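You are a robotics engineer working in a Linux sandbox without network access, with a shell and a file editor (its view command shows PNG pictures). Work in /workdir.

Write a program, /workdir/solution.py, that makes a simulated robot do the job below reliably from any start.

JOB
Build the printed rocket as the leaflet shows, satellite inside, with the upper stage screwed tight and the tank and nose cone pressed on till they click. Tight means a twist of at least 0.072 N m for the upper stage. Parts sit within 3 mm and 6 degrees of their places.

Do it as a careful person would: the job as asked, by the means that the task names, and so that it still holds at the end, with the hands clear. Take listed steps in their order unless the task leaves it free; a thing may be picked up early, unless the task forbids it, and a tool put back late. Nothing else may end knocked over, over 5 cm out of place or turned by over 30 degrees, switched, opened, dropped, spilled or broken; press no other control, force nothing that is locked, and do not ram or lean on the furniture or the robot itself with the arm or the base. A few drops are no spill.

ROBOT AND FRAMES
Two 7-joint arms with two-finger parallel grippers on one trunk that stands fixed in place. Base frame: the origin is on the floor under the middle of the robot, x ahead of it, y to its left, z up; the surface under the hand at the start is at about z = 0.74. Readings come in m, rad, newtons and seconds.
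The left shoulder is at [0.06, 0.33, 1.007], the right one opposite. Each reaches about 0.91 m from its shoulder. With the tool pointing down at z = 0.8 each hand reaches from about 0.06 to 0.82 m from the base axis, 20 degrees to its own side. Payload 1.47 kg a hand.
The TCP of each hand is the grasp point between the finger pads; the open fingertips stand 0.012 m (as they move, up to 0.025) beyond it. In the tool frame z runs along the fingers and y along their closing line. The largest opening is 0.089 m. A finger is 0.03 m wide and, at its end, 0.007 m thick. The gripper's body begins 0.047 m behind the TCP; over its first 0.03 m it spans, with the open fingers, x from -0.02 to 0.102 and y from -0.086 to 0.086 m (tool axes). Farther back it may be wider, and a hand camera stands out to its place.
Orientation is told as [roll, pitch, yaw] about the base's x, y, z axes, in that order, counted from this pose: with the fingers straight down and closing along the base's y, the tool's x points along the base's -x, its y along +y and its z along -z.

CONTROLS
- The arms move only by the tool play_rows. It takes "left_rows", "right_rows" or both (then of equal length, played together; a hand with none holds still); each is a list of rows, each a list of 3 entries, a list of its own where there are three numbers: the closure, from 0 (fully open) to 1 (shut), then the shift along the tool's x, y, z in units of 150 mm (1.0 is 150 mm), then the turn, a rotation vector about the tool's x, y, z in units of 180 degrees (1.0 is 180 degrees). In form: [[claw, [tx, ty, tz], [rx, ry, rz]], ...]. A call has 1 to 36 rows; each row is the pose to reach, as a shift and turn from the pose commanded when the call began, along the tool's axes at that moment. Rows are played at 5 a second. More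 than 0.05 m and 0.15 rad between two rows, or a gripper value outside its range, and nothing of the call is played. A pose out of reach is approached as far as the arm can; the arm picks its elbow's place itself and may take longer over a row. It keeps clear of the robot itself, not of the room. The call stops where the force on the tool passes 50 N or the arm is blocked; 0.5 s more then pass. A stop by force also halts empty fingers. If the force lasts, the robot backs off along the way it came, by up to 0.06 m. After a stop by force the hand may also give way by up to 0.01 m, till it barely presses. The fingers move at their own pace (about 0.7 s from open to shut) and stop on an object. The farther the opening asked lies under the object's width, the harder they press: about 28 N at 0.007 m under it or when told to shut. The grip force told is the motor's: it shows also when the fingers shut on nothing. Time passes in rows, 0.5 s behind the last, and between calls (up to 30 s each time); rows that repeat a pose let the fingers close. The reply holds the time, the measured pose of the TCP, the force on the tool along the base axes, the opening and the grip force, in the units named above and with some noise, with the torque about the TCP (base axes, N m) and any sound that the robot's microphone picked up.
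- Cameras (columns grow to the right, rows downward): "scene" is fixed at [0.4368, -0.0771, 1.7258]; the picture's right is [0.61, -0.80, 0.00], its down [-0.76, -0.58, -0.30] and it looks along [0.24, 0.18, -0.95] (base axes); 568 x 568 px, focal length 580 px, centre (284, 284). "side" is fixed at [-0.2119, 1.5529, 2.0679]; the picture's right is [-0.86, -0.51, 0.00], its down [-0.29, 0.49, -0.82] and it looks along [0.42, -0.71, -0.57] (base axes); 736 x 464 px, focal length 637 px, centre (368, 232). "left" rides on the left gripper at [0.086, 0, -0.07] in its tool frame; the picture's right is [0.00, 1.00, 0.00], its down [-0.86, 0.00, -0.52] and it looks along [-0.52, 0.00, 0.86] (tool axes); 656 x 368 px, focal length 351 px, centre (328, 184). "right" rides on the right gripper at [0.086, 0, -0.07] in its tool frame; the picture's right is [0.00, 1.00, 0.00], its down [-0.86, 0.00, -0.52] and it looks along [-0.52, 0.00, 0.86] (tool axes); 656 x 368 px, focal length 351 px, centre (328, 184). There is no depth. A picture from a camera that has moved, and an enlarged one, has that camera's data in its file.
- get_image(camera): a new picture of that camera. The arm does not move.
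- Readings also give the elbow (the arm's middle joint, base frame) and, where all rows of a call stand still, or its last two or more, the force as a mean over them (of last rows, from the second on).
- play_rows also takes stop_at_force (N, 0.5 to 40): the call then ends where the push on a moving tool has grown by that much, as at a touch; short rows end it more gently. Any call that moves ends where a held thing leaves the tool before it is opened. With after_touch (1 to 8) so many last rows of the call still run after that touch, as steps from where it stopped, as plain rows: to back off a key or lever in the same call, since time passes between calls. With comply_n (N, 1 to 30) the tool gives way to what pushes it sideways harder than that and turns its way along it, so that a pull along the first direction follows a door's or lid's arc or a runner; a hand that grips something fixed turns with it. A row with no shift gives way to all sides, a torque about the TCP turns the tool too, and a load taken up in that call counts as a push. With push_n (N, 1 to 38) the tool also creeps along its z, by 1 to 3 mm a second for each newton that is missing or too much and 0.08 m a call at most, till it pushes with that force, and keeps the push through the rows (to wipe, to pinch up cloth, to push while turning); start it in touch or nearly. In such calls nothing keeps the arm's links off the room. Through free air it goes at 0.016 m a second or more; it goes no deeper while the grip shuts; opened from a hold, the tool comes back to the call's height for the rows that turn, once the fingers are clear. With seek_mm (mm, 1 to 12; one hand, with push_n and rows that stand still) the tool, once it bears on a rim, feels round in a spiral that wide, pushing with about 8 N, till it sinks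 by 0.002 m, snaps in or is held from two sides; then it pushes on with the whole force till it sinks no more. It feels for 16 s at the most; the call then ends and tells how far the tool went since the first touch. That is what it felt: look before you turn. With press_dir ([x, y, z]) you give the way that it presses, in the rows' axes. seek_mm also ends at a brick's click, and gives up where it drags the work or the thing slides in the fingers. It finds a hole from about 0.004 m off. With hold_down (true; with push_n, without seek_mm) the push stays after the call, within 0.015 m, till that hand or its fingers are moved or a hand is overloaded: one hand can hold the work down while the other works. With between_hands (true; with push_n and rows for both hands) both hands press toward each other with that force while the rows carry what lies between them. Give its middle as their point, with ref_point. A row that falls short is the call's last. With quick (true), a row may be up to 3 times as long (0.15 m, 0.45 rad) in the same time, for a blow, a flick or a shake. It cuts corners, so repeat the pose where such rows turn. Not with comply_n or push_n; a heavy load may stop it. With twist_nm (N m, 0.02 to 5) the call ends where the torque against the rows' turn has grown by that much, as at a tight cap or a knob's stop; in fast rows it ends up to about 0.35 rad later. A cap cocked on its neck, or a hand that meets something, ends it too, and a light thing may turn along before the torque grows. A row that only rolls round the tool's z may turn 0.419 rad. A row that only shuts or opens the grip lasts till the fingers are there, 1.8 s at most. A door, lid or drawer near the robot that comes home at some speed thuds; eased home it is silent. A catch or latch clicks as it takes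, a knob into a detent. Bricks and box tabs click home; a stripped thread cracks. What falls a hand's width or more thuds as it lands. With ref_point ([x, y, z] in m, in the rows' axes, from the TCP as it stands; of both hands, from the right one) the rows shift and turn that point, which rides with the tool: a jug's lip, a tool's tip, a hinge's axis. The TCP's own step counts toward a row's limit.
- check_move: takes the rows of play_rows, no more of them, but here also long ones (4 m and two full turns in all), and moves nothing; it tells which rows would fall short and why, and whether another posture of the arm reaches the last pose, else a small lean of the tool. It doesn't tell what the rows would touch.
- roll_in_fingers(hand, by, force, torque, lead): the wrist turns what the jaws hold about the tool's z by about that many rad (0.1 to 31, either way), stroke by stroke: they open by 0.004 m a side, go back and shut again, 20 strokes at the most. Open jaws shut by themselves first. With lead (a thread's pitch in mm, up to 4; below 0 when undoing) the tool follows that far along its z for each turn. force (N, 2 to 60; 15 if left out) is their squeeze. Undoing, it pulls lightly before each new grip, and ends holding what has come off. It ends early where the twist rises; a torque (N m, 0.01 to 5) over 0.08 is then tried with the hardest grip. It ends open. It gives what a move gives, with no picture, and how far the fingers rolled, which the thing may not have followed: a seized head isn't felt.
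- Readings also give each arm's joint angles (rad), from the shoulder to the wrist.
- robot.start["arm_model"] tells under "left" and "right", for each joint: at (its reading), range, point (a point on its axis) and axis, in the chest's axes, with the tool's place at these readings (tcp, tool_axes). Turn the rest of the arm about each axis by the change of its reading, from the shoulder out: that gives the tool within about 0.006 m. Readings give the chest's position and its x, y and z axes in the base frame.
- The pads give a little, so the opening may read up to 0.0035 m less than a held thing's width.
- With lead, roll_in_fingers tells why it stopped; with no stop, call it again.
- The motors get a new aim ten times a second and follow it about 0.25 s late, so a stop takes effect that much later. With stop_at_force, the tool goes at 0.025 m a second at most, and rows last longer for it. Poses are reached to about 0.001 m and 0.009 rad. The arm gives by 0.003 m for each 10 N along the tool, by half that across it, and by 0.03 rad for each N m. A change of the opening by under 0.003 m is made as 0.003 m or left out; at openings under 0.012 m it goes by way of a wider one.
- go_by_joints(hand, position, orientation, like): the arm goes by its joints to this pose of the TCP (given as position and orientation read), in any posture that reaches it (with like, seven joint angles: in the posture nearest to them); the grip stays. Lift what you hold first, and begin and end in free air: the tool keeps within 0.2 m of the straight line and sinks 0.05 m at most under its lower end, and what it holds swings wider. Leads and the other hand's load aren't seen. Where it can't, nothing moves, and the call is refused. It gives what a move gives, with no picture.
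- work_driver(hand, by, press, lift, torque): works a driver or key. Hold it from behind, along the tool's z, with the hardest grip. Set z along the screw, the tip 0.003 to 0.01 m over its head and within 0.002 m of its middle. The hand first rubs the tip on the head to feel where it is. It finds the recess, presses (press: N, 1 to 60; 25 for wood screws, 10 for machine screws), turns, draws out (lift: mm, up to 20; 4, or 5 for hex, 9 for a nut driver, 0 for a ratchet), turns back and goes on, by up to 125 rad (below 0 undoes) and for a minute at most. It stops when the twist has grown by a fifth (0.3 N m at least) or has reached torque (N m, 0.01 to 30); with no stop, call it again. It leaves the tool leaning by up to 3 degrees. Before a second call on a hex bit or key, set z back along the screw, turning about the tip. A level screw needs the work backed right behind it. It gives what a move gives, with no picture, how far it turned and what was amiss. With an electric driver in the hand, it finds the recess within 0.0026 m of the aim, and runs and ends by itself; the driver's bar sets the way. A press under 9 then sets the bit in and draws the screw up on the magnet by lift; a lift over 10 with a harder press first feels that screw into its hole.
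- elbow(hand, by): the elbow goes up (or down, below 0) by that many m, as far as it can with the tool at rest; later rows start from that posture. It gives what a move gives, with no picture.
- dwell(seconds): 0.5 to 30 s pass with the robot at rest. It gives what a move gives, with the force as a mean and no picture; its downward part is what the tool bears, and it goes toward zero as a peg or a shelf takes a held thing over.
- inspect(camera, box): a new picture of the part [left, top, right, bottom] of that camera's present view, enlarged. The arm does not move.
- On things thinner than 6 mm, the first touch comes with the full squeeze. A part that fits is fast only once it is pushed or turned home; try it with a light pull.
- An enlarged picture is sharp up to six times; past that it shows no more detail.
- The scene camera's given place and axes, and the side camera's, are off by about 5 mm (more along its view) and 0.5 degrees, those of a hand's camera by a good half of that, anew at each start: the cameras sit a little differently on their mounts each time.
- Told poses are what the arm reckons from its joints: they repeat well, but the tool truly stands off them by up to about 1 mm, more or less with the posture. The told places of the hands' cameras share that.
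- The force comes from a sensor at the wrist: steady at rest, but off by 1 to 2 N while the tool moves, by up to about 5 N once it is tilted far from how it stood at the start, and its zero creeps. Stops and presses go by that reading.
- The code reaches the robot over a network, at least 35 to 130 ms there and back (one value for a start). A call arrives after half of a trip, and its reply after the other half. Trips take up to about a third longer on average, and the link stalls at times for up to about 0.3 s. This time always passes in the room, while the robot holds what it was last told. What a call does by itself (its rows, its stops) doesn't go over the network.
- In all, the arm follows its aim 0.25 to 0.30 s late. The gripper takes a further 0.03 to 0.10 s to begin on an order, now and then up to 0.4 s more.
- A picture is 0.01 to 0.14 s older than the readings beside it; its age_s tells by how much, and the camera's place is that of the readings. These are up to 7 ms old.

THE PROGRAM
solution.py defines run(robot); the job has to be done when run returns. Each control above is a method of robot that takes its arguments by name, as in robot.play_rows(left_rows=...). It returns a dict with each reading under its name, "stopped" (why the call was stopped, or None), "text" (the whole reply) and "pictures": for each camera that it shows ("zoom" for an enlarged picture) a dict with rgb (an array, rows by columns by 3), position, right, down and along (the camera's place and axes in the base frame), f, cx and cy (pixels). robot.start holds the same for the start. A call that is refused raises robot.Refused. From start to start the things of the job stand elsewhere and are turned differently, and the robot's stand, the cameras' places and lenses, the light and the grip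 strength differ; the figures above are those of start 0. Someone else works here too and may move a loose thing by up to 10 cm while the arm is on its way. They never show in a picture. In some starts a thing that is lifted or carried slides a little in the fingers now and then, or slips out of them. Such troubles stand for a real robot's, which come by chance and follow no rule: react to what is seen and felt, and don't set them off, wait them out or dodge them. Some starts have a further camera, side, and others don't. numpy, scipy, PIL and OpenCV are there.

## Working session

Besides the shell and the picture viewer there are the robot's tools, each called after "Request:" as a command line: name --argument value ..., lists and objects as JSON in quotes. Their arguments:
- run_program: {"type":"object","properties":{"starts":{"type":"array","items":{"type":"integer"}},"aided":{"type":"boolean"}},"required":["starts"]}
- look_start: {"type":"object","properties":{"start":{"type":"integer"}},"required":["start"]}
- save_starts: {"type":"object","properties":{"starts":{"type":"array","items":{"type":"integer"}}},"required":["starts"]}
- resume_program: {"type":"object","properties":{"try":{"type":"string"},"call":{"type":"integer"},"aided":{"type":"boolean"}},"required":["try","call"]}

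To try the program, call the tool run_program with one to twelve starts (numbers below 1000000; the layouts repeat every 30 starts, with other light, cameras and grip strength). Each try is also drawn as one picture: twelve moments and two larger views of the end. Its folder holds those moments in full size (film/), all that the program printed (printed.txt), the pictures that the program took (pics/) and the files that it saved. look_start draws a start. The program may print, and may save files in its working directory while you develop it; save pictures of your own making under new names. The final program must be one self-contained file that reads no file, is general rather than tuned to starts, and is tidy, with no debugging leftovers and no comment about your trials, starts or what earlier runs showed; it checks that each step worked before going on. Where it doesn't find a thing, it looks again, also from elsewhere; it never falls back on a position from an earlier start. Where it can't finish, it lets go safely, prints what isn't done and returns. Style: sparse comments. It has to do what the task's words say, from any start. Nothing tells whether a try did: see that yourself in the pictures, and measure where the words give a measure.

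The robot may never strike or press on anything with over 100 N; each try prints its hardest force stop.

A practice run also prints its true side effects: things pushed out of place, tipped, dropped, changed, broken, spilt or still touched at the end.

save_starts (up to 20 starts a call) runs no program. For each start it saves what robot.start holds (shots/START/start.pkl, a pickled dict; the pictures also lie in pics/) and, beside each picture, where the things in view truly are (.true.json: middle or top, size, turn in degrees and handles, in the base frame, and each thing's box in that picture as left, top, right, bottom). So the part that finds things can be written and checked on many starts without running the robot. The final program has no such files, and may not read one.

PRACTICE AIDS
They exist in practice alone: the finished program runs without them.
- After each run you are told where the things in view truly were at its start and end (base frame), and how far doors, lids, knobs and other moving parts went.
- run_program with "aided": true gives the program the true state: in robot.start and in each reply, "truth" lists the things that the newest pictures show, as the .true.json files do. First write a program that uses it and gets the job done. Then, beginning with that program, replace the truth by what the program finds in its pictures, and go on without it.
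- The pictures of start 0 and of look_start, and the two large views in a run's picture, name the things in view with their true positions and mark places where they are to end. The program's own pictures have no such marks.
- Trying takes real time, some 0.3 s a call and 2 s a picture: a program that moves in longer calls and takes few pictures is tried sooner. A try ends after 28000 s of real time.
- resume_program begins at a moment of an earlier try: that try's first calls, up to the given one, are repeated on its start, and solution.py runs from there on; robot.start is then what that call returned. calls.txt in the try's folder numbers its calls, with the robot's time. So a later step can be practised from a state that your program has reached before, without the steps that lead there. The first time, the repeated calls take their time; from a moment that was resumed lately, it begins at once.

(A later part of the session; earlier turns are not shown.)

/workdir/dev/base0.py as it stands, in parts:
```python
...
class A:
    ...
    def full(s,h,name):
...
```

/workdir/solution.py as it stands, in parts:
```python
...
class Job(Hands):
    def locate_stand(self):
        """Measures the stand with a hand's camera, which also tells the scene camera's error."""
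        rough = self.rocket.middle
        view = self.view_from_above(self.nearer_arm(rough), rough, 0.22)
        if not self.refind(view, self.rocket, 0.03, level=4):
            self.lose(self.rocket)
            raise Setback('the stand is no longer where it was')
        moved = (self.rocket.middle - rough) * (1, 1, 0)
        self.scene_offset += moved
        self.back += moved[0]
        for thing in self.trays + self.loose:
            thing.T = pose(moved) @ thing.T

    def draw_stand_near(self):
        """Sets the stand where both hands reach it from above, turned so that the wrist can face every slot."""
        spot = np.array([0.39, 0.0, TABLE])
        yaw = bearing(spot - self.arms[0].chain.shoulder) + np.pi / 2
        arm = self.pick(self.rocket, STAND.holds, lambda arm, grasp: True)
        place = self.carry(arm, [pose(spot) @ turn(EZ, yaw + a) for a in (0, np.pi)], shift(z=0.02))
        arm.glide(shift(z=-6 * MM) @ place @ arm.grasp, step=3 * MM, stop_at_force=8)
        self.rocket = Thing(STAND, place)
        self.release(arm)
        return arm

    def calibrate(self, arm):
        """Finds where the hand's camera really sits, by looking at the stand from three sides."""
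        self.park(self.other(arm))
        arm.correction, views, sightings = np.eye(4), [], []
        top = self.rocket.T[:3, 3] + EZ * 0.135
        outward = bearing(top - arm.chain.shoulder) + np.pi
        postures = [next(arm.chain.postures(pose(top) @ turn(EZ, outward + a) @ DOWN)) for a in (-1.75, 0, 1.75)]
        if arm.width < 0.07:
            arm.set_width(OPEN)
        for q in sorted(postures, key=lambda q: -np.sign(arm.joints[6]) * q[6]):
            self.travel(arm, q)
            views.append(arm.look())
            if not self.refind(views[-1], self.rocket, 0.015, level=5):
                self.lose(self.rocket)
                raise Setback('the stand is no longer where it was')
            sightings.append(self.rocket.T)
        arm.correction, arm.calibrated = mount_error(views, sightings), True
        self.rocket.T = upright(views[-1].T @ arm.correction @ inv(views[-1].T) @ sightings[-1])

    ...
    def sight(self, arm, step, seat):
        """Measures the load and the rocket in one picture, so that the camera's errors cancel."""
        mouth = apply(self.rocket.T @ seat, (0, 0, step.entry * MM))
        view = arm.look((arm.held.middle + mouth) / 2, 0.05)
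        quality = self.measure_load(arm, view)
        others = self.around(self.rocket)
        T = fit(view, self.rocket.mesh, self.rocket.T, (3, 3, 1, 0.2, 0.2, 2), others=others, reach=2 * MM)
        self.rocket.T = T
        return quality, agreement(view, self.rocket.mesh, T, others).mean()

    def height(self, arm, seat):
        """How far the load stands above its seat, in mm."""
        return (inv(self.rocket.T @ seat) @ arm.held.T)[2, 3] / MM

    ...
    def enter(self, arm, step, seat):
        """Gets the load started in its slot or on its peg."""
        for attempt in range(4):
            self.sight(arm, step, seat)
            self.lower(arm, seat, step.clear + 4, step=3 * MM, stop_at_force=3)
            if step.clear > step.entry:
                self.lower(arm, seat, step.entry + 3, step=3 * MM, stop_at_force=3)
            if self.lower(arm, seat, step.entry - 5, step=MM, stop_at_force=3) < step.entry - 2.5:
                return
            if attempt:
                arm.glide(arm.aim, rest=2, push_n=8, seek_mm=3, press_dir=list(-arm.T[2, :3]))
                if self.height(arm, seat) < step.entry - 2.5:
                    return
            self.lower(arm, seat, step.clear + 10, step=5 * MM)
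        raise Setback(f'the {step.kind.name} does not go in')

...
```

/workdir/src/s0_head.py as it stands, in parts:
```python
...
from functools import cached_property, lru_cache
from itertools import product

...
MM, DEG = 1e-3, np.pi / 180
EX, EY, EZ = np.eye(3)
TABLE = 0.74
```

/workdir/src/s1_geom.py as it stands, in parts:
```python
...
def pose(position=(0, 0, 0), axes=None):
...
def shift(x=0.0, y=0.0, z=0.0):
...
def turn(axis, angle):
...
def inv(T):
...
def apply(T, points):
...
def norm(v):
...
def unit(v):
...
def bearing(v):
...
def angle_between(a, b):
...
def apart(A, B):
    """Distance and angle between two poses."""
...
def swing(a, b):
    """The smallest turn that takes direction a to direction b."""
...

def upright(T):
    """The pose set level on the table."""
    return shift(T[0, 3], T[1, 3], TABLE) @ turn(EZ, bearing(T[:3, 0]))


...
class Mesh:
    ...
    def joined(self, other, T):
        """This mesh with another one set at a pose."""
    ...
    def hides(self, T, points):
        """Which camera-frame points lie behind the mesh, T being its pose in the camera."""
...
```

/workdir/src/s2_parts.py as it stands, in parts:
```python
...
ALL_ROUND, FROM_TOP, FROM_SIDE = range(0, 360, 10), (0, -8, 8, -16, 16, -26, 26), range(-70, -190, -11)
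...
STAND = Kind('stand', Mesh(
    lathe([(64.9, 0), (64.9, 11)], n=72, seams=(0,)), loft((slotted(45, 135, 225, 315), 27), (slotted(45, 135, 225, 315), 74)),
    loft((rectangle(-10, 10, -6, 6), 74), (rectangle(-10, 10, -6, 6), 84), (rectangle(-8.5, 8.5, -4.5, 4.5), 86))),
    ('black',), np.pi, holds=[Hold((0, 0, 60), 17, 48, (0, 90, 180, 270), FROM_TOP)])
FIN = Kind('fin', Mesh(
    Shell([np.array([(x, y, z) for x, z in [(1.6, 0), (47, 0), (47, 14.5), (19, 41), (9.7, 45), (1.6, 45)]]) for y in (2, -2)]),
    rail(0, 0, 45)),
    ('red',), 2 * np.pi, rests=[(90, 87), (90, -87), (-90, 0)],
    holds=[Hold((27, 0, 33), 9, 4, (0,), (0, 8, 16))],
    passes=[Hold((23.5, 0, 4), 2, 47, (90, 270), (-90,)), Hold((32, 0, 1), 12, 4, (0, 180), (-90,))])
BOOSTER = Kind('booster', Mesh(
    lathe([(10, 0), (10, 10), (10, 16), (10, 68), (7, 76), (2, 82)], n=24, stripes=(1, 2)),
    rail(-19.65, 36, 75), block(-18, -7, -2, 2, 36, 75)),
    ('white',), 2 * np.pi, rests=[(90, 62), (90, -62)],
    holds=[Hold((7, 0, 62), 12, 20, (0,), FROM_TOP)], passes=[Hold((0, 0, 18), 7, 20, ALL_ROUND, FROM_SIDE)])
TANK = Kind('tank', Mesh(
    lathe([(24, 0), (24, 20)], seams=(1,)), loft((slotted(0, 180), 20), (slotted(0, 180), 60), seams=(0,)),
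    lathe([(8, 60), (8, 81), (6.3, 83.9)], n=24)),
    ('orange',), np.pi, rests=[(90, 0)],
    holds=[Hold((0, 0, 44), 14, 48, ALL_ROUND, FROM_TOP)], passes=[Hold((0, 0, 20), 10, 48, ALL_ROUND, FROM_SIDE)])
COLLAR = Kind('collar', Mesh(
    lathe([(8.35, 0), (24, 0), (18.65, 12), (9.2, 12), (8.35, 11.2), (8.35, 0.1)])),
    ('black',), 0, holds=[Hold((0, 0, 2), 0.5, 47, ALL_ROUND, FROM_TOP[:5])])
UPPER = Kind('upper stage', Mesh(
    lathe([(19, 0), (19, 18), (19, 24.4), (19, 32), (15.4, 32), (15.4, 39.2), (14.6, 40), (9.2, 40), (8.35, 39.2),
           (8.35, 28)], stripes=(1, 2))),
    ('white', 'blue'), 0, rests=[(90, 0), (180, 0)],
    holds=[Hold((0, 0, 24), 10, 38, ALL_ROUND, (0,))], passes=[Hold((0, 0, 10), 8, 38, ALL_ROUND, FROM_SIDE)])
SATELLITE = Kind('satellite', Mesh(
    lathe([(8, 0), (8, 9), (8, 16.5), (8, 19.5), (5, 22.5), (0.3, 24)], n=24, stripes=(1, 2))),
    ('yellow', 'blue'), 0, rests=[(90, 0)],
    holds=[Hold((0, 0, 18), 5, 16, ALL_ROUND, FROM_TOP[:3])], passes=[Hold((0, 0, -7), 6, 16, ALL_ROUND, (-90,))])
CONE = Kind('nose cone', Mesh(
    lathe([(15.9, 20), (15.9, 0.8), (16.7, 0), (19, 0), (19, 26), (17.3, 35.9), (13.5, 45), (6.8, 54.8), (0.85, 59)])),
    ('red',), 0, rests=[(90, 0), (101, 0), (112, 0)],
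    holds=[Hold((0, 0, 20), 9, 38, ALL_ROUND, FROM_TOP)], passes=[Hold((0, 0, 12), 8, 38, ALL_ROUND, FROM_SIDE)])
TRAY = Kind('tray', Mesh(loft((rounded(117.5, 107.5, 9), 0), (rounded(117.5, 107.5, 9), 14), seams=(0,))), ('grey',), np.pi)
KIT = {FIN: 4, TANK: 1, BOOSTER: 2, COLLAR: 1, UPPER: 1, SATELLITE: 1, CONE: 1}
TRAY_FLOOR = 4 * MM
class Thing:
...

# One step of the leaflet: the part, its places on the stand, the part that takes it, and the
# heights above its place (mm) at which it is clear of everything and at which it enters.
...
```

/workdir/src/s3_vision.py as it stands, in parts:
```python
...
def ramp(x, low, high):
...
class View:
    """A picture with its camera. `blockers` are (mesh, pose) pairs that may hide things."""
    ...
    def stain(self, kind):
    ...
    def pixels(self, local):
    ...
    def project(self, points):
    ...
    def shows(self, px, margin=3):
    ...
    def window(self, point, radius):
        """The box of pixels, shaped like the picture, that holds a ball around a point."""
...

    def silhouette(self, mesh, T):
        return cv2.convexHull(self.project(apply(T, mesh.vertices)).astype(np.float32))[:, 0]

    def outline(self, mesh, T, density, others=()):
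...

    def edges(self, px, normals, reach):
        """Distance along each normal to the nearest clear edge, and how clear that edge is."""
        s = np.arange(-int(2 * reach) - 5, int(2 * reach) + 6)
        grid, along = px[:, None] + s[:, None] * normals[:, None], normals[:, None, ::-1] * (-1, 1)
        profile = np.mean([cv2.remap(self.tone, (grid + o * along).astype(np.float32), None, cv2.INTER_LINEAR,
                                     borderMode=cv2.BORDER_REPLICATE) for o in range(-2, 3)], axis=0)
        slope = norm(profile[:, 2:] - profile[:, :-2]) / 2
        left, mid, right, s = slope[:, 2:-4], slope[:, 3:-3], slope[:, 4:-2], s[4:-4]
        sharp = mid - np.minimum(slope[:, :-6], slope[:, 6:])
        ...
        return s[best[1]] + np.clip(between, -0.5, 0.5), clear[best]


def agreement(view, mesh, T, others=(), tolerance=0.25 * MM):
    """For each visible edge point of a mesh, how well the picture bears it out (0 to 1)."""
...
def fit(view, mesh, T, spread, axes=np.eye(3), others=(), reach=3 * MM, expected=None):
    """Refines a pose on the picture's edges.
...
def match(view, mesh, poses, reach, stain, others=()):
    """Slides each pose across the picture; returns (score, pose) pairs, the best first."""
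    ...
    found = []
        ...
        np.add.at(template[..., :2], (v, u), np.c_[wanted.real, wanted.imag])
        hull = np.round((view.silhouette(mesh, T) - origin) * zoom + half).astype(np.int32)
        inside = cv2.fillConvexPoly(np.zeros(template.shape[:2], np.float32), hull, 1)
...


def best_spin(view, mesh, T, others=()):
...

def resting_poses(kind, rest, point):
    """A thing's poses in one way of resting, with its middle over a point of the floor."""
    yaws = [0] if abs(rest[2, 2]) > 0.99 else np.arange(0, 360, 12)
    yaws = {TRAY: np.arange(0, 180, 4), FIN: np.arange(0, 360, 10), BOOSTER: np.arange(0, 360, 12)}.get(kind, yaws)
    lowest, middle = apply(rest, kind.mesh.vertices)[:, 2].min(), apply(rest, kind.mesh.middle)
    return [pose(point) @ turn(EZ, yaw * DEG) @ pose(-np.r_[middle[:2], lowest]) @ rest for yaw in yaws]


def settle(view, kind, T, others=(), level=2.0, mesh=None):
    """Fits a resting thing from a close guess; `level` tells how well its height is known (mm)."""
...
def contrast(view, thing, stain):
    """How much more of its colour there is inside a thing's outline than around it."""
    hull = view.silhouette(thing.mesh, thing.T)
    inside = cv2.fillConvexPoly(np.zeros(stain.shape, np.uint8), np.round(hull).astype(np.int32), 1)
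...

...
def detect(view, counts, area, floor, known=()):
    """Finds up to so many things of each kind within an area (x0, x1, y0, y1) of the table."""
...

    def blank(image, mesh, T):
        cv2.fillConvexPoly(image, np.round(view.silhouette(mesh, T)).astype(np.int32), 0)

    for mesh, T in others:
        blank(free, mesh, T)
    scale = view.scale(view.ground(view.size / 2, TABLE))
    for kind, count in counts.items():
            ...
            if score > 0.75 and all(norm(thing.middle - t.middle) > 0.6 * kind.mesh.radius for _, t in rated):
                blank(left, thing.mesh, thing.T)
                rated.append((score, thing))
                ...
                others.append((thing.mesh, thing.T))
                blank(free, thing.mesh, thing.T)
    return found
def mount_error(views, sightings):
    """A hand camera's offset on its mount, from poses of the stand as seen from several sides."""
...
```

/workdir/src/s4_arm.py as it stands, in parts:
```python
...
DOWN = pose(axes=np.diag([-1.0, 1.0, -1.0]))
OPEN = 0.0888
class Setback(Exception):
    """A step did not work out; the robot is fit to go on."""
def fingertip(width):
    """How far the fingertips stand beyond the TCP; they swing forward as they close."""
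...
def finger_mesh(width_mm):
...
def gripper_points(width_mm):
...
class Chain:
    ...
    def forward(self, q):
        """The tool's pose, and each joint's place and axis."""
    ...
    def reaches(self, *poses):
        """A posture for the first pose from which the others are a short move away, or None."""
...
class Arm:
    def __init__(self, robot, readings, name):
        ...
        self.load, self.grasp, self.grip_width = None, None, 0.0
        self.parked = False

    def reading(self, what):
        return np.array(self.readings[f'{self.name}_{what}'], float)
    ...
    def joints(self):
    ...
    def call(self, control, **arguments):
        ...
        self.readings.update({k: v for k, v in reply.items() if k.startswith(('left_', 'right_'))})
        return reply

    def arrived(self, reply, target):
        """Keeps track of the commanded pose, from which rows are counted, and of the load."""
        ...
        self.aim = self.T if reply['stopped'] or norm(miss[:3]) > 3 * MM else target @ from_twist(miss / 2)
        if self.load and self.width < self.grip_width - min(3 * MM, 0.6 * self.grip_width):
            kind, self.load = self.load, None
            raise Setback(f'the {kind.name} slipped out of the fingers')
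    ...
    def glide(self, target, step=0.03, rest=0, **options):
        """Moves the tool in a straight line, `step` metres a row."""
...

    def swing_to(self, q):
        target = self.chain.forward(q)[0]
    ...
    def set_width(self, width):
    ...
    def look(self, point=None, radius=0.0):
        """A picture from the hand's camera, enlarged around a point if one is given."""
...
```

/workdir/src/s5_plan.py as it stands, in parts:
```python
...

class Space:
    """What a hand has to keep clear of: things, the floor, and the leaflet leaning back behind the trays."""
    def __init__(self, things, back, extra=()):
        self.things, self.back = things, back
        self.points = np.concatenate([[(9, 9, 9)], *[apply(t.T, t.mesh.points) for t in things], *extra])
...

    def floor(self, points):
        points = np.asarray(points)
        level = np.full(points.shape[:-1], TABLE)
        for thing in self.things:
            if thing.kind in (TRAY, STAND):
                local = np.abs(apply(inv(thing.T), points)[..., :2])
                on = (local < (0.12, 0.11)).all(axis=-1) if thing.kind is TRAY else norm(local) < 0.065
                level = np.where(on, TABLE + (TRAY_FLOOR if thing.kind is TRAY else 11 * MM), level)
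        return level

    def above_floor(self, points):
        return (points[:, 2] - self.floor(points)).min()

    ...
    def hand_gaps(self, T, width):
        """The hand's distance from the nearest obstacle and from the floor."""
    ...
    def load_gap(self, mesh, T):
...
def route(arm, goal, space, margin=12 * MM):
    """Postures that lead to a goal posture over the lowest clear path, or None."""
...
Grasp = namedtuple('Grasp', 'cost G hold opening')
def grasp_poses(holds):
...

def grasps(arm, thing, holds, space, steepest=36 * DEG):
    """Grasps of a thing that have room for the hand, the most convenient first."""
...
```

View /workdir/v/a.png

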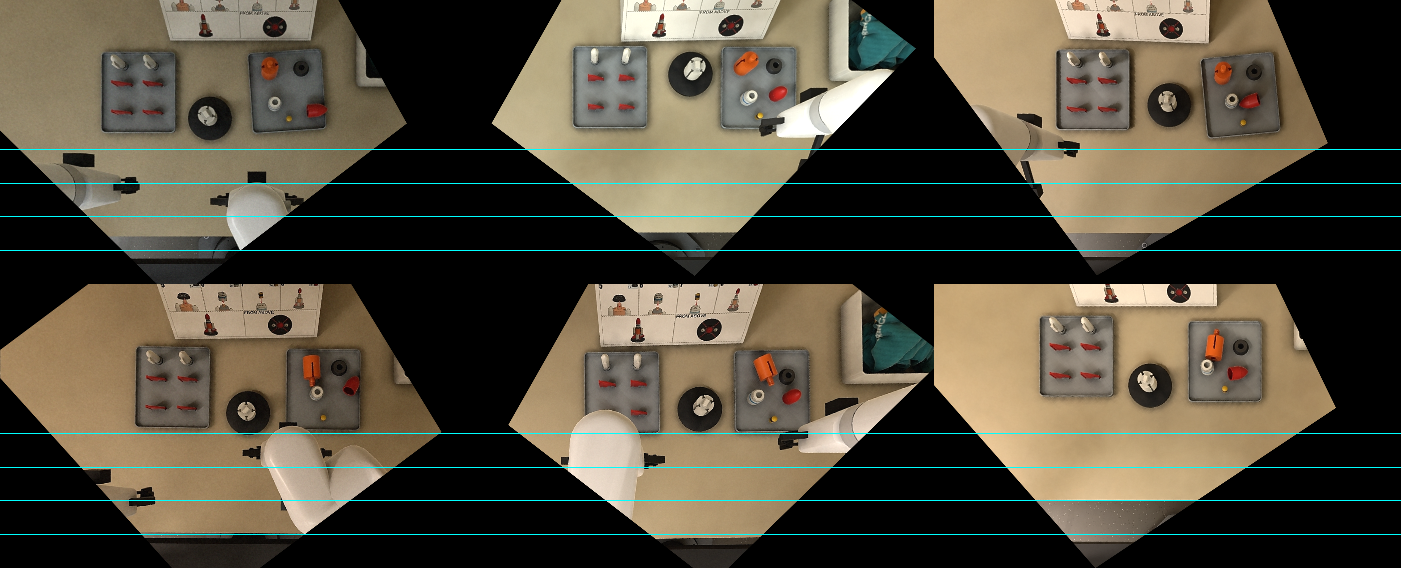

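```bash
cd /workdir; cp -r src src_bak1; python3 - <<'EOF'
def sub(f,a,b,c=1):
    s=open(f).read(); assert a in s,(f,a); open(f,'w').write(s.replace(a,b))
# geometry
sub('src/s1_geom.py','''def upright(T):''','''def turned_about(point, R, T):
    return pose(point) @ R @ pose(-np.asarray(point)) @ T


def upright(T):''')
# parts
sub('src/s2_parts.py',"(8.35, 28)], stripes","(8.35, 32)], stripes")
s=open('src/s2_parts.py').read()
s=s[:s.index('# One step of the leaflet')]+'''# One step of the leaflet: the part, its places on the stand, and the heights above its place (mm)
# at which it is clear of everything, at which it enters, and at which it rests until it is fastened.
Step = namedtuple('Step', 'kind seats clear entry rest')


def seats(angles, radius, height):
    return [turn(EZ, a * DEG) @ shift(radius * MM, 0, height * MM) for a in angles]


STEPS = [
    *[Step(FIN, seats([a], 15.35, 28), 46, 46, 0) for a in (45, 135, 225, 315)],
    Step(TANK, seats((0, 180), 0, 74), 12, 12, 0.7),
    *[Step(BOOSTER, seats([a], 35, 58), 40, 40, 0) for a in (0, 180)],
    Step(COLLAR, seats(ALL_ROUND, 0, 134), 24, 24, 0),
    Step(UPPER, seats(ALL_ROUND, 0, 146), 12, 12, 6),
    Step(SATELLITE, seats(ALL_ROUND, 0, 178), 8, 8, 0),
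    Step(CONE, seats(ALL_ROUND, 0, 178), 24, 8, 0.5)]


def hover_over(step):
    """Where a part waits before it goes in, seen from its seat."""
    return shift(x=6 * MM * (step.kind in (FIN, BOOSTER)), z=(step.clear + 10) * MM)
'''
open('src/s2_parts.py','w').write(s)
# vision
sub('src/s3_vision.py','''    def silhouette(self, mesh, T):
        return cv2.convexHull(self.project(apply(T, mesh.vertices)).astype(np.float32))[:, 0]
''','''    def silhouette(self, points, T):
        return cv2.convexHull(self.project(apply(T, points)).astype(np.float32))[:, 0]
''')
sub('src/s3_vision.py',"view.silhouette(mesh, T) - origin","view.silhouette(mesh.vertices, T) - origin")
sub('src/s3_vision.py',"view.silhouette(thing.mesh, thing.T)","view.silhouette(thing.mesh.vertices, thing.T)")
sub('src/s3_vision.py','''    def blank(image, mesh, T):
        cv2.fillConvexPoly(image, np.round(view.silhouette(mesh, T)).astype(np.int32), 0)

    for mesh, T in others:
        blank(free, mesh, T)
''','''    def blank(image, thing):
        for shell in thing.mesh.shells[thing.kind is STAND:]:
            cv2.fillConvexPoly(image, np.round(view.silhouette(np.concatenate(shell.rings) * MM, thing.T)).astype(np.int32), 0)

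    for thing in known:
        blank(free, thing)
''')
sub('src/s3_vision.py',"blank(left, thing.mesh, thing.T)","blank(left, thing)")
sub('src/s3_vision.py',"blank(free, thing.mesh, thing.T)","blank(free, thing)")
sub('src/s3_vision.py','''    lowest, middle = apply(rest, kind.mesh.vertices)[:, 2].min(), apply(rest, kind.mesh.middle)
    return [pose(point) @ turn(EZ, yaw * DEG) @ pose(-np.r_[middle[:2], lowest]) @ rest for yaw in yaws]
''','''    return [set_on(point, kind.mesh, turn(EZ, yaw * DEG) @ rest) for yaw in yaws]
''')
sub('src/s3_vision.py','''def resting_poses(kind, rest, point):
    """A thing's poses in one way of resting, with its middle over a point of the floor."""
''','''def set_on(point, mesh, T):
    """The pose shifted so that the mesh rests on a point of the floor."""
    return pose(point - np.r_[apply(T, mesh.middle)[:2], apply(T, mesh.vertices)[:, 2].min()]) @ T


def resting_poses(kind, rest, point):
''')
# arm
sub('src/s4_arm.py','''        if self.load and self.width < self.grip_width - min(3 * MM, 0.6 * self.grip_width):
''','''        if self.load and self.width < 0.45 * self.grip_width:
''')
sub('src/s4_arm.py','''        self.parked = False

    def reading''','''        self.parked, self.clicked = False, False

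    def reading''')
sub('src/s4_arm.py','''        return reply

    def arrived''','''        self.clicked |= any(sound in str(reply.get('heard')) for sound in ('snap', 'click'))
        return reply

    def arrived''')
sub('src/s4_arm.py','''    def swing_to(self, q):''','''    def rise(self, height, **options):
        return self.glide(shift(z=height) @ self.aim, **options)

    def swing_to(self, q):''')
# planning
sub('src/s5_plan.py',"self.things, self.back = things, back","self.things, self.back, self.extra = things, back, extra")
s=open('src/s5_plan.py').read()
s=s[:s.index('def grasps(')]+'''def grasps(arm, thing, holds, space, down):
    """Grasps of a thing that have room for the hand and point about `down`, the most convenient first."""
    options = []
    for hold, G in grasp_poses(holds):
        T = thing.T @ G
        tilt = angle_between(T[:3, 2], down)
        for spare in (14 * MM, 7 * MM) if tilt < 36 * DEG else ():
            opening = hold.width * MM + spare
            gap, height = space.hand_gaps(T, opening)
            if gap > 1.2 * MM and height > -1.5 * MM:
                gap = min(gap, *[space.hand_gaps(T @ shift(z=-back), opening)[0] for back in (0.02, 0.045)])
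                outward = unit((T[:3, 3] - arm.chain.shoulder)[:2])
                cost = (tilt / (12 * DEG) + 8 * MM / (gap + 0.1 * MM) + 4 * MM / spare
                        + 0.4 * apart(T, arm.T)[1] + 2 * ramp(-T[:2, 0] @ outward, 0.7, 1))
                if gap > 1.2 * MM:
                    options.append(Grasp(cost, G, hold, opening))
    return sorted(options, key=lambda grasp: grasp.cost)


def choose_grasp(arm, thing, holds, space, usable, down=-EZ):
    """A grasp that is usable for what follows, and the posture from which the hand comes in; or None."""
    whole, alone = Space([*space.things, thing], space.back, space.extra), Space([thing], 9)
    for grasp in grasps(arm, thing, holds, space, down)[:60]:
        T = thing.T @ grasp.G
        hovers = (T @ shift(z=-back) for back in np.arange(0.04, 0.11, 0.01))
        hover = next((H for H in hovers if min(*whole.hand_gaps(H, grasp.opening), alone.hand_gaps(H, 0)[0]) > 12 * MM), None)
        q = None if hover is None else arm.chain.reaches(hover, T, shift(z=0.025) @ T)
        if q is not None and whole.gap(arm, q, grasp.opening) > 8 * MM and usable(arm, grasp.G, grasp.hold.width * MM):
            return grasp, q
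    return None
'''
open('src/s5_plan.py','w').write(s)
EOF
cat > src/s6_job.py <<'EOF'
# ---------------------------------------------------------------- the workplace

SEARCH_ORDER = (TANK, CONE, FIN, SATELLITE, UPPER, BOOSTER, COLLAR)


class Workplace:
    """Knows what is where, and moves the hands among it."""

    def __init__(self, robot):
        readings = dict(robot.start)
        self.arms = [Arm(robot, readings, name) for name in ('left', 'right')]
        self.trays, self.loose, self.rocket, self.mounted = [], [], None, []
        self.back, self.site = 0.9, np.array([0.42, 0.0, TABLE])
        self.scene_offset, self.stale = np.zeros(3), True

    def other(self, arm):
        return self.arms[arm is self.arms[0]]

    def nearer_arm(self, point):
        return self.arms[int(point[1] < 0)]

    @property
    def things(self):
        return self.loose + [self.rocket] if self.rocket else self.loose

    def space(self, arm, without=None):
        things, other = [t for t in self.trays + self.things if t is not without], self.other(arm)
        if other.parked:
            return Space(things, self.back)
        load = [apply(other.held.T, other.load.mesh.points)] if other.load and without is None else []
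        return Space(things, self.back, [apply(other.T, gripper_points(round(other.width / MM))), *load])

    def around(self, thing):
        """The things that may hide a thing from a camera."""
        near = self.things + [arm.held for arm in self.arms if arm.load]
        return [(t.mesh, t.T) for t in near if 1e-6 < norm(t.middle - thing.middle) < 0.25]

    def floor(self, point):
        return Space(self.trays, self.back).floor(point, self.rocket)

    # ------------------------------------------------------------ moving about

    def travel(self, arm, goal):
        path = route(arm, goal, self.space(arm))
        if path is None:
            raise Setback('found no clear way')
        for q in path:
            if np.abs(q - arm.joints).max() < 0.3 and abs(q[2] - arm.joints[2]) < 0.1:
                reply = arm.glide(arm.chain.forward(q)[0])
            else:
                reply = arm.swing_to(q)
            if reply['stopped']:
                raise Setback(f'stopped on the way: {reply["stopped"]}')

    def park(self, arm):
        if not arm.parked:
            side = arm.chain.side
            self.travel(arm, next(arm.chain.postures(shift(0.33, 0.55 * side, 1.02) @ turn(EZ, -1.2 * side) @ DOWN)))
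            arm.parked = True

    def view_from_above(self, point, distance, avoid=()):
        """Brings an empty hand's camera over a point, from a side other than those to avoid; returns the arm."""
        arm = self.nearer_arm(point)
        arm = self.other(arm) if arm.load else arm
        self.park(self.other(arm))
        space, options = self.space(arm), []
        for yaw, pitch in product(range(0, 360, 30), (16, 0)):
            T = turn(EZ, yaw * DEG) @ DOWN @ turn(EY, pitch * DEG)
            camera = T @ arm.mount
            T[:3, 3] = point - distance * camera[:3, 2] - camera[:3, 3]
            q = next(arm.chain.postures(T), None)
            if q is not None and all(apart(T, U)[1] > 1.0 for U in avoid):
                options.append((np.abs(q - arm.joints).max() + 3 * abs(q[2]) - pitch / 16, q))
        for _, q in sorted(options, key=lambda option: option[0]):
            if space.gap(arm, q, arm.width) > 0.03:
                self.travel(arm, q)
                return arm
        return None

    def views_of(self, point, distance, sides=2):
        """Pictures of a point from several sides, each taken when it is asked for."""
        tried = []
        while len(tried) < sides and (arm := self.view_from_above(point, distance, tried)):
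            tried.append(arm.T)
            yield arm.look()

    # ------------------------------------------------------------ finding things

    def scene(self, whole=None, point=None, radius=0.0):
        """The scene camera's picture, or a part of the whole one, enlarged."""
        if whole is None:
            picture = self.arms[0].call('get_image', camera='scene')['pictures']['scene']
        else:
            box = whole.window(point, radius)
            picture = self.arms[0].call('inspect', camera='scene', box=box)['pictures']['zoom']
        return View({**picture, 'position': picture['position'] + self.scene_offset})

    def missing(self):
        placed = [kind for kind, _ in self.mounted] + [t.kind for t in self.loose] + [arm.load for arm in self.arms]
        return {kind: KIT[kind] - placed.count(kind) for kind in SEARCH_ORDER if KIT[kind] > placed.count(kind)}

    def gather(self, view, point, radius):
        """Adds the missing parts that a picture shows around a point."""
        area = point[0] - radius, min(point[0] + radius, self.back + 0.01), point[1] - radius, point[1] + radius
        self.loose += detect(view, self.missing(), area, self.floor, self.things)

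    def survey(self):
        """Finds everything anew in the scene camera, with the arms out of its way."""
        for arm in self.arms:
            self.park(arm)
        whole, area = self.scene(), (0.25, 0.9, -0.55, 0.55)
        self.trays = detect(whole, {TRAY: 2}, area, lambda point: TABLE) or self.trays
        if self.rocket is None:
            self.rocket = next(iter(detect(whole, {STAND: 1}, area, lambda point: TABLE)), None)
        if self.trays and not self.mounted:
            xs = np.concatenate([apply(t.T, t.mesh.vertices)[:, 0] for t in self.trays])
            self.back = max(xs.max(), self.rocket.T[0, 3] + 0.065 if self.rocket else 0)
            self.site[0] = np.clip(xs.min() - 0.115, 0.39, 0.47)
        self.loose, self.stale = [], False
        tiles = [self.site + (x, y, 0) for x, y in product((-0.02, 0.24), (0, 0.24, -0.24, 0.46, -0.46))]
        for point in [tray.middle for tray in self.trays] + tiles:
            if self.missing() and whole.shows(whole.project(point), -50):
                self.gather(self.scene(whole, point, 0.18), point, 0.14)

    def search(self, kind):
        """Looks for the missing parts of a kind: with the scene camera, then with the hands' from two sides."""
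        if self.stale:
            self.survey()
        places = sorted((t.middle for t in self.trays), key=lambda p: -p[1] if kind in (FIN, BOOSTER) else p[1])
        for place in places + [self.site + (x, y, 0) for x, y in product((0, 0.22), (0, 0.25, -0.25))]:
            views = self.views_of(place, 0.3)
            while kind in self.missing() and (view := next(views, None)):
                self.gather(view, place, 0.16)

    def refind(self, view, thing, reach, level=0.7, yaws=(0,)):
        """Brings a resting thing's pose up to date if a picture shows it near the known one."""
        others, T = self.around(thing), thing.T
        floor = TABLE if thing.kind is STAND else self.floor(thing.middle)
        if abs(apply(T, thing.mesh.vertices)[:, 2].min() - floor) < 8 * MM:
            T = swing(T[:3, 2], EZ) @ T if thing.tilt < 4 * DEG else T
            T = set_on(np.r_[thing.middle[:2], floor], thing.mesh, T)
        poses = [turned_about(thing.middle, turn(EZ, yaw * DEG), T) for yaw in yaws]
        for _, T in match(view, thing.mesh, poses, reach, view.stain(thing.kind), others)[:2]:
            seen = settle(view, thing.kind, T, others, level, thing.mesh)
            if seen.quality > 0.5:
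                thing.T, thing.quality = seen.T, seen.quality
                return True
        return False

    def lose(self, thing):
        self.loose = [t for t in self.loose if t is not thing]
        self.rocket = None if thing is self.rocket else self.rocket
EOF
cat > src/s7_hands.py <<'EOF'
# ---------------------------------------------------------------- taking hold

class Hands(Workplace):
    """Picks, passes and carries. `usable(arm, G, width)` tells whether a grasp will do for what follows."""

    def plan_pick(self, arm, thing, usable):
        def passable(giver, G, width):
            return self.plan_pass(giver, thing.kind, G, width, usable) is not None

        for holds, test in ((thing.kind.holds, usable), (thing.kind.passes, passable), (thing.kind.holds, passable)):
            for hand in (arm, self.other(arm)):
                space = Space([t for t in self.trays + self.things if t is not thing], self.back)
                if choice := choose_grasp(hand, thing, holds, space, test):
                    return hand, *choice
        raise Setback(f'found no way to take the {thing.kind.name}')

    def pick(self, thing, usable):
        """Grips a resting thing and lifts it clear; returns the arm."""
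        arm, looked = self.nearer_arm(thing.middle), False
        for _ in range(5):
            arm, grasp, q = self.plan_pick(arm, thing, usable)
            distance, angle = apart(arm.chain.forward(q)[0], arm.T)
            if looked and distance < 15 * MM and angle < 15 * DEG:
                break
            self.park(self.other(arm))
            arm.set_width(grasp.opening)
            self.travel(arm, q)
            view, looked = arm.look(), True
            if not self.refind(view, thing, 12 * MM, 0.7 if arm.calibrated else 4.0):
                self.lose(thing)
                self.stale = True
                raise Setback(f'the {thing.kind.name} is no longer where it was')
            for near in self.loose:
                if near is not thing and norm(near.middle - thing.middle) < 0.1 and view.sees_most_of(near.mesh, near.T):
                    self.refind(view, near, 12 * MM)
        else:
            raise Setback(f'the {thing.kind.name} keeps moving')
        self.lose(thing)
        stale, self.stale = self.stale, True
        self.grip(arm, thing, grasp)
        space = self.space(arm)
        lift = next((h for h in np.arange(0.02, 0.09, 0.01) if space.load_gap(thing.mesh, shift(z=h) @ thing.T) > 12 * MM), 0.09)
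        if arm.rise(lift, step=5 * MM, stop_at_force=30 if thing.kind is STAND else 8)['stopped']:
            self.release(arm)
            raise Setback(f'the {thing.kind.name} is stuck')
        self.stale = stale
        return arm

    def grip(self, arm, thing, grasp):
        """Comes in from the hovering pose, feeling for anything in the way, and shuts the fingers."""
        target = thing.T @ grasp.G
        if abs(arm.width - grasp.opening) > 3 * MM:
            arm.set_width(grasp.opening)
        hover = target @ shift(z=apply(inv(target), arm.T[:3, 3])[2])
        if apart(hover, arm.T)[0] > 2 * MM or apart(hover, arm.T)[1] > 2 * DEG:
            arm.glide(hover)
        arm.glide(target, step=5 * MM, stop_at_force=5)
        if apply(inv(target), arm.T[:3, 3])[2] > -3 * MM:
            arm.set_width(0)
            if abs(arm.width - grasp.hold.width * MM) < min(4.5 * MM, 0.7 * grasp.hold.width * MM):
                off_centre = apply(inv(arm.T) @ thing.T, np.array(grasp.hold.point) * MM)[1]
                arm.load, arm.grip_width = thing.kind, arm.width
                arm.grasp = inv(thing.T) @ arm.T @ shift(y=off_centre)
                return
            arm.set_width(grasp.opening)
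        arm.glide(hover)
        raise Setback(f'missed the {thing.kind.name}')

    def release(self, arm):
        arm.load = None
        if arm.width < arm.grip_width + 8 * MM:
            arm.set_width(arm.grip_width + 12 * MM)
        arm.glide(arm.aim @ shift(z=-0.05))

    def measure_load(self, arm, view):
        """Finds how the load sits in the fingers, where it may have slid or swung."""
        held, axes = arm.held, arm.T[:3, :3]
        others = self.around(held)

        def rated(guess, spread, reach, penalty):
            T = fit(view, held.mesh, guess, spread, axes, others, reach)
            return agreement(view, held.mesh, T, others).mean() - penalty, T

        loose = (5, 0.5, 5, 1, 8, 3)
        fits = [rated(held.T, (0.4, 0.4, 0.4, 0.5, 1, 1), 1.5 * MM, 0), rated(held.T, loose, 4 * MM, 0.04)]
        if max(quality for quality, _ in fits) < 0.55:
            pinch = arm.T @ shift(z=fingertip(arm.width) - 5 * MM)
            fits += [rated(pinch @ shift(x * MM, 0, z * MM) @ turn(EY, pitch * DEG) @ inv(pinch) @ held.T, loose, 4 * MM, 0.06)
                     for (x, z), pitch in product(((0, 0), (7, 0), (-7, 0), (0, 9)), (0, -14, 14, -28, 28))]
        quality, T = max(fits, key=lambda pair: pair[0])
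        if quality < 0.4:
            raise Setback(f'cannot see how the {held.kind.name} sits in the fingers')
        if not held.kind.period:
            T = pose(T[:3, 3]) @ swing(held.T[:3, 2], T[:3, 2]) @ pose(axes=held.T[:3, :3])
        arm.grasp = inv(T) @ arm.T
        return quality

    # ------------------------------------------------------------ from hand to hand

    def plan_pass(self, giver, kind, G, width, usable):
        """A posture in which a part held with grasp G points its top at the other hand, or None."""
        taker, side = self.other(giver), giver.chain.side
        room = Space(self.trays + [t for t in self.things if t.kind is not kind or KIT[kind] > 1], self.back)
        half = angle_between(G[:3, 2], -EZ) / 2
        tool = max((turn(EX, -side * half) @ turn(EZ, a * DEG) @ DOWN for a in range(0, 360, 30)),
                   key=lambda T: -side * (T @ inv(G))[1, 2])
        spots = [(0.16, 0, 0.14), (0.16, 0, 0.19), (0.11, 0, 0.26), (0, 0, 0.33)]
        for spot, lean in product(spots, (20, 0)):
            T = pose(self.site + spot) @ turn(EY, -lean * DEG) @ tool
            thing, q = Thing(kind, T @ inv(G)), giver.chain.reaches(T, T @ shift(z=-0.05))
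            if q is None or min(room.gap(giver, q, width), room.load_gap(kind.mesh, thing.T)) < 0.025:
                continue
            space = Space(room.things, self.back, [apply(T, gripper_points(round(width / MM)))])
            if choose_grasp(taker, thing, kind.holds, space, usable, -thing.T[:3, 2]):
                return q
        return None

    def pass_over(self, giver, usable):
        """Lets the other hand take the load by its top; returns that arm."""
        taker, kind = self.other(giver), giver.load
        self.measure_load(giver, giver.look(giver.held.middle, 0.05))
        q = self.plan_pass(giver, kind, giver.grasp, giver.grip_width, usable)
        if q is None:
            raise Setback(f'found no way to pass the {kind.name} over')
        self.travel(giver, q)
        self.measure_load(giver, giver.look(giver.held.middle, 0.05))
        thing = giver.held
        for looks in range(4):
            choice = choose_grasp(taker, thing, kind.holds, self.space(taker, thing), usable, -thing.T[:3, 2])
            if choice is None:
                raise Setback(f'found no way to take the {kind.name} over')
            grasp, q = choice
            distance, angle = apart(taker.chain.forward(q)[0], taker.T)
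            if looks and distance < 15 * MM and angle < 15 * DEG:
                break
            taker.set_width(grasp.opening)
            self.travel(taker, q)
            view, fingers = taker.look(), [(finger_mesh(round(giver.width / MM)), giver.T)]
            thing.T = fit(view, kind.mesh, thing.T, (2, 2, 2, 2, 2, 4), others=fingers)
            if kind is TANK:
                thing.T = fit(view, kind.mesh, best_spin(view, kind.mesh, thing.T, fingers), (1, 1, 1, 1, 1, 4), others=fingers)
            giver.grasp = inv(thing.T) @ giver.T
        self.grip(taker, thing, grasp)
        self.release(giver)
        self.park(giver)
        return taker

    # ------------------------------------------------------------ carrying

    def reachable_places(self, arm, G, width, places, hover, space):
        """Those places where the hand has room, each with its cost and the posture that hovers over it."""
        for place in places:
            T = place @ G
            gap, height = space.hand_gaps(T, width + 12 * MM)
            q = arm.chain.reaches(place @ hover @ G, T) if gap > 1 * MM and height > -1.5 * MM else None
            if q is not None:
                yield (np.abs(q - arm.joints).max() + 3 * abs(q[2]) + 3 * ramp(abs(q[6]), 2.2, 3) + 20 * MM / gap), place, q

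    def carry(self, arm, places, hover):
        """Lets the load hover over the most convenient of several places; returns that place."""
        self.park(self.other(arm))
        options = list(self.reachable_places(arm, arm.grasp, arm.grip_width, places, hover, self.space(arm)))
        if not options:
            raise Setback(f'cannot reach a place for the {arm.load.name}')
        _, place, q = min(options, key=lambda option: option[0])
        self.travel(arm, q)
        return place

    def set_down(self, arm, points, yaws=range(0, 360, 30)):
        """Sets the load down on a free one of several points: upright if it is held so, else as it hangs."""
        kind, space = arm.load, self.space(arm)
        rest = np.eye(4) if arm.grasp[2, 2] < -0.7 else DOWN @ inv(arm.grasp)
        free = [p for p in points if space.tree.query(p + EZ * 0.015)[0] > kind.mesh.radius + 0.015]
        places = [set_on(p, kind.mesh, turn(EZ, yaw * DEG) @ rest) for p in free[:3 - 2 * (kind is STAND)] for yaw in yaws]
        place = self.carry(arm, places, pose(0.02 * rest[2, :3]))
        arm.glide(shift(z=-8 * MM) @ place @ arm.grasp, step=2 * MM, stop_at_force=8 if kind is STAND else 3)
        thing = arm.held
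        self.release(arm)
        return thing

    def put_aside(self, arm):
        points = [self.site + (x, arm.chain.side * y, 0) for y, x in product((0.2, 0.28, 0.36), (0, -0.06))]
        thing = self.set_down(arm, points)
        if thing.kind is STAND:
            self.rocket = thing
        else:
            self.loose.append(thing)
EOF
cat > src/s8_job.py <<'EOF'
# ---------------------------------------------------------------- the job

TIGHT = 0.072
TRIES = 8


class Job(Hands):
    def __init__(self, robot):
        super().__init__(robot)
        self.seat, self.rocket_moved = None, False

    # ------------------------------------------------------------ the stand

    def prepare(self):
        self.survey()
        self.locate_stand()
        if norm(self.rocket.T[:3, 3] - self.site) > 0.05:
            self.draw_stand_near()
        for arm in sorted(self.arms, key=lambda arm: arm.parked):
            if not arm.calibrated:
                self.calibrate(arm)

    def locate_stand(self):
        """Measures the stand with a hand's camera, which also tells the scene camera's error."""
        for place in [self.site + (x, y, 0) for y, x in product((0, 0.2, -0.2), (0.2, 0))] if self.rocket is None else ():
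            views = self.views_of(place, 0.35)
            while self.rocket is None and (view := next(views, None)):
                self.rocket = next(iter(detect(view, {STAND: 1}, (0.25, self.back, -0.55, 0.55), lambda point: TABLE)), None)
        if self.rocket is None:
            raise Setback('found no stand')
        rough = self.rocket.middle
        if not any(self.refind(view, self.rocket, 0.03, level=4) for view in self.views_of(rough, 0.22, 1)):
            self.lose(self.rocket)
            raise Setback('the stand is no longer where it was')
        moved = (self.rocket.middle - rough) * (1, 1, 0)
        if norm(moved) < 0.02:
            self.scene_offset += moved
            self.back += moved[0]
            for thing in self.trays + self.loose:
                thing.T = pose(moved) @ thing.T

    def draw_stand_near(self):
        """Sets the stand where both hands reach it from above, turned so that the wrist can face every slot."""
        arm = self.pick(self.rocket, lambda arm, G, width: True)
        yaw = bearing(self.site - self.arms[0].chain.shoulder) / DEG
        points = [self.site + (x, y, 0) for x, y in product((0, -0.04), (0, 0.04, -0.04, 0.08, -0.08))]
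        self.rocket = self.set_down(arm, points, (yaw - 90, yaw + 90))

    def calibrate(self, arm):
        """Finds where the hand's camera really sits, by looking at the stand from three sides."""
        self.park(self.other(arm))
        views, sightings = [], []
        top = self.rocket.T[:3, 3] + EZ * 0.135
        outward = bearing(top - arm.chain.shoulder) + np.pi
        postures = [next(arm.chain.postures(pose(top) @ turn(EZ, outward + a) @ DOWN)) for a in (-1.75, 0, 1.75)]
        if arm.width < 0.07:
            arm.set_width(OPEN)
        for q in sorted(postures, key=lambda q: -np.sign(arm.joints[6]) * q[6]):
            self.travel(arm, q)
            views.append(arm.look())
            if not self.refind(views[-1], self.rocket, 0.015, level=5):
                self.lose(self.rocket)
                raise Setback('the stand is no longer where it was')
            sightings.append(self.rocket.T)
        arm.correction, arm.calibrated = mount_error(views, sightings), True
        self.rocket.T = upright(views[-1].T @ arm.correction @ inv(views[-1].T) @ sightings[-1])

    def relocate_rocket(self):
        for arm in self.arms:
            self.park(arm)
        yaws = range(-44, 45, 4)
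        self.refind(self.scene(self.scene(), self.rocket.middle, 0.25), self.rocket, 0.13, 3, yaws)
        if not any(self.refind(view, self.rocket, 0.13, 1, yaws) for view in self.views_of(self.rocket.middle, 0.32)):
            raise Setback('found no rocket')
        self.rocket_moved = False

    # ------------------------------------------------------------ one part

    def fetch(self, step):
        """Gets the step's part into a hand that can set it in its place; returns the arm."""
        places, space = [self.rocket.T @ seat for seat in step.seats], Space([self.rocket], 9)

        def usable(arm, G, width):
            return G[2, 2] < -0.7 and any(self.reachable_places(arm, G, width, places, hover_over(step), space))

        arm = next((arm for arm in self.arms if arm.load), None)
        if arm is None:
            if step.kind in self.missing() and self.seat is not None:
                found = (self.on_seat(view, step) for view in self.views_of(self.seat_middle(step), 0.2))
                self.loose += [part for part in [next(filter(None, found), None)] if part]
            if step.kind in self.missing():
                self.search(step.kind)
            parts = [t for t in self.loose if t.kind is step.kind]
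            if not parts:
                raise Setback(f'found no {step.kind.name}')
            arm = self.pick(min(parts, key=lambda t: norm(t.middle - self.rocket.middle)), usable)
        self.seat = None
        return arm if usable(arm, arm.grasp, arm.grip_width) else self.pass_over(arm, usable)

    def seat_middle(self, step):
        return apply(self.rocket.T @ self.seat, step.kind.mesh.middle)

    def measure_rocket(self, view, others):
        mesh, level = self.rocket.mesh, upright(self.rocket.T)
        T = fit(view, mesh, level, (3, 3, 0.5, 0.15, 0.15, 2), others=others, reach=3 * MM)
        if agreement(view, mesh, T, others).mean() > 0.5:
            self.rocket.T = T
        elif not self.refind(view, self.rocket, 0.015, yaws=range(-12, 13, 4)):
            self.rocket_moved = True
            raise Setback('the rocket is no longer where it was')

    def sight(self, arm, step):
        """Measures the load and the rocket in one picture, so that the camera's errors cancel."""
        mouth = apply(self.rocket.T @ self.seat, (0, 0, step.entry * MM))
        view = arm.look((arm.held.middle + mouth) / 2, 0.05)
        self.measure_load(arm, view)
        self.measure_rocket(view, self.around(self.rocket))

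    def height(self, arm):
        """How far the load stands above its seat, in mm."""
        return (inv(self.rocket.T @ self.seat) @ arm.held.T)[2, 3] / MM

    def align(self, arm, offset):
        return arm.glide(self.rocket.T @ self.seat @ offset @ arm.grasp, step=3 * MM, stop_at_force=3)

    def feel_down(self, arm, step, force):
        """Lowers the load until it bears on something; tells whether that is its place."""
        reply = arm.rise((step.rest - 4.5 - self.height(arm)) * MM, step=MM, stop_at_force=force)
        return bool(reply['stopped']) and self.height(arm) < step.rest + 2.5

    def withdraw(self, arm, step):
        arm.rise((step.clear + 10 - self.height(arm)) * MM, step=4 * MM, stop_at_force=9)

    def insert(self, arm, step):
        for _ in range(3):
            self.sight(arm, step)
            if apart(arm.held.T, self.rocket.T @ self.seat)[1] > 4 * DEG:
                self.align(arm, hover_over(step))
                self.sight(arm, step)
            for height in sorted({step.clear, step.entry}, reverse=True):
                self.align(arm, shift(z=(height + 4) * MM))
            if self.feel_down(arm, step, 3):
                return
            if self.height(arm) > max(step.entry - 7, step.rest):
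                arm.glide(arm.aim, rest=2, push_n=5, seek_mm=3, press_dir=list(-arm.T[2, :3]))
            if step.rest - 3 < self.height(arm) < step.entry - 4 and self.feel_down(arm, step, 6):
                return
            self.withdraw(arm, step)
        raise Setback(f'the {step.kind.name} does not go in')

    def press(self, arm, step):
        """Pushes harder each time until the part clicks, or is fast against a light pull."""
        for force in (14, 21, 28, 35):
            if not arm.clicked:
                arm.rise(-(force * 0.4 + 5) * MM, step=MM, stop_at_force=force)
        if not arm.clicked and not arm.rise(6 * MM, step=0.5 * MM, stop_at_force=4)['stopped']:
            self.withdraw(arm, step)
            raise Setback(f'the {step.kind.name} does not click')

    def screw(self, arm):
        """Rolls the upper stage down its thread until the twist is twice what tight asks for."""
        arm.load = None
        for _ in range(3):
            reply = arm.call('roll_in_fingers', hand=arm.name, by=5 * np.pi, force=15, torque=2 * TIGHT, lead=3)
            arm.aim, arm.claw = arm.T, 1 - arm.width / OPEN
            if 'twist' in (reply['stopped'] or ''):
                return
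        self.release(arm)
        raise Setback('the upper stage does not tighten')

    def on_seat(self, view, step):
        """The step's part if the picture shows it in or on its place, else None."""
        mesh = step.kind.mesh
        self.measure_rocket(view, [(mesh, self.rocket.T @ self.seat)])
        place, others, seen = self.rocket.T @ self.seat, self.around(Thing(step.kind, self.rocket.T @ self.seat)), []
        for height in np.arange(0, step.entry + 3, 4):
            for spread in ((0.4, 0.4, 2, 1, 1, 1), (2, 2, 3, 10, 10, 3)):
                T = fit(view, mesh, shift(z=height * MM) @ place, spread, others=others)
                seen.append(Thing(step.kind, T, agreement(view, mesh, T, others).mean() - 0.05 * bool(seen)))
                if seen[0].quality > 0.65:
                    return seen[0]
        part = max(seen, key=lambda thing: thing.quality)
        return part if part.quality > 0.45 else None

    def check(self, arm, step):
        """Looks whether the part sits in its place, from other sides too if it does not seem to."""
        middle, part = self.seat_middle(step), None
        for view in chain([arm.look(middle, 0.06)], self.views_of(middle, 0.2)):
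            part = self.on_seat(view, step) or part
            place = self.rocket.T @ self.seat
            if part and norm(part.middle - self.seat_middle(step)) < 2.5 * MM and angle_between(part.T[:3, 2], place[:3, 2]) < 5 * DEG:
                return
        self.loose += [part] if part else []
        raise Setback(f'the {step.kind.name} does not sit in its place')

    def mount(self, step):
        if self.rocket_moved:
            self.relocate_rocket()
        arm = self.fetch(step)
        self.seat = inv(self.rocket.T) @ self.carry(arm, [self.rocket.T @ seat for seat in step.seats], hover_over(step))
        arm.clicked = False
        self.insert(arm, step)
        if step.kind in (TANK, CONE):
            self.press(arm, step)
        if step.kind is UPPER:
            self.screw(arm)
        self.release(arm)
        self.check(arm, step)
        self.mounted.append((step.kind, self.seat))
        self.rocket.mesh, self.seat = self.rocket.mesh.joined(step.kind.mesh, self.seat), None

    # ------------------------------------------------------------ the whole

    def recover(self, put_down):
        """Backs the hands away from whatever they are close to."""
        self.stale = True
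        for arm in self.arms:
            if not arm.parked and self.space(arm).gap(arm, arm.joints, arm.width) < 5 * MM:
                arm.glide(arm.T @ shift(z=-0.04), step=5 * MM, stop_at_force=9)
        for arm in self.arms:
            if arm.load and (put_down or arm.load is STAND):
                self.put_aside(arm)

    def persist(self, task, *arguments):
        """Tries a task until it works; a part that fails twice running is put down and taken anew."""
        for attempt in range(TRIES):
            try:
                if attempt:
                    self.recover(put_down=attempt % 3 == 2)
                task(*arguments)
                return True
            except Setback as setback:
                print(f'Setback: {setback}.')
        return False

    def leave(self):
        self.recover(put_down=True)
        for arm in self.arms:
            self.park(arm)
EOF
cat > src/s9_run.py <<'EOF'
def run(robot):
    job = Job(robot)
    if job.persist(job.prepare):
        all(job.persist(job.mount, step) for step in STEPS)
    job.persist(job.leave)
    left = [step.kind.name for step in STEPS[len(job.mounted):]]
    print(f'Not done: {", ".join(left)}.' if left else 'The rocket is built.')
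EOF
python3 - <<'EOF'
def sub(f,a,b,c=1):
    s=open(f).read(); assert a in s,(f,a); open(f,'w').write(s.replace(a,b))
sub('src/s0_head.py','import product','import chain, product')
sub('src/s3_vision.py','''    def edges(self, px''','''    def sees_most_of(self, mesh, T):
        local = apply(inv(self.T) @ T, mesh.points[::5])
        seen = self.shows(self.pixels(local))
        for other, U in self.blockers:
            seen &= ~other.hides(inv(self.T) @ U, local)
        return seen.mean() > 0.8

    def edges(self, px''')
sub('src/s6_job.py',"return Space(self.trays, self.back).floor(point, self.rocket)","return float(floor_level(self.trays + self.things, point))")
sub('src/s5_plan.py','''    def floor(self, points):
        points = np.asarray(points)
        level = np.full(points.shape[:-1], TABLE)
        for thing in self.things:
            if thing.kind in (TRAY, STAND):
                local = np.abs(apply(inv(thing.T), points)[..., :2])
                on = (local < (0.12, 0.11)).all(axis=-1) if thing.kind is TRAY else norm(local) < 0.065
                level = np.where(on, TABLE + (TRAY_FLOOR if thing.kind is TRAY else 11 * MM), level)
        return level

''','')
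sub('src/s5_plan.py',"self.floor(points)","floor_level(self.things, points)")
sub('src/s5_plan.py','''class Space:''','''def floor_level(things, points):
    """The height of the table, tray floor or stand's foot under points."""
    level = np.full(np.shape(points)[:-1], TABLE)
    for thing in things:
        if thing.kind in (TRAY, STAND):
            local = np.abs(apply(inv(thing.T), points)[..., :2])
            on = (local < (0.12, 0.11)).all(axis=-1) if thing.kind is TRAY else norm(local) < 0.065
            level = np.where(on, TABLE + (TRAY_FLOOR if thing.kind is TRAY else 11 * MM), level)
    return level


class Space:''')
EOF
grep -n "heard" -r runs/014_start3/printed.txt | head -3; python3 --version
```

```text
4:[120 217s]     play_rows stopped in row 13 (right hand): the force on the tool changed by as much as was asked; the commanded pose now lies on the row's line, as far along as  ['heard: snap']
Python 3.13.15
```

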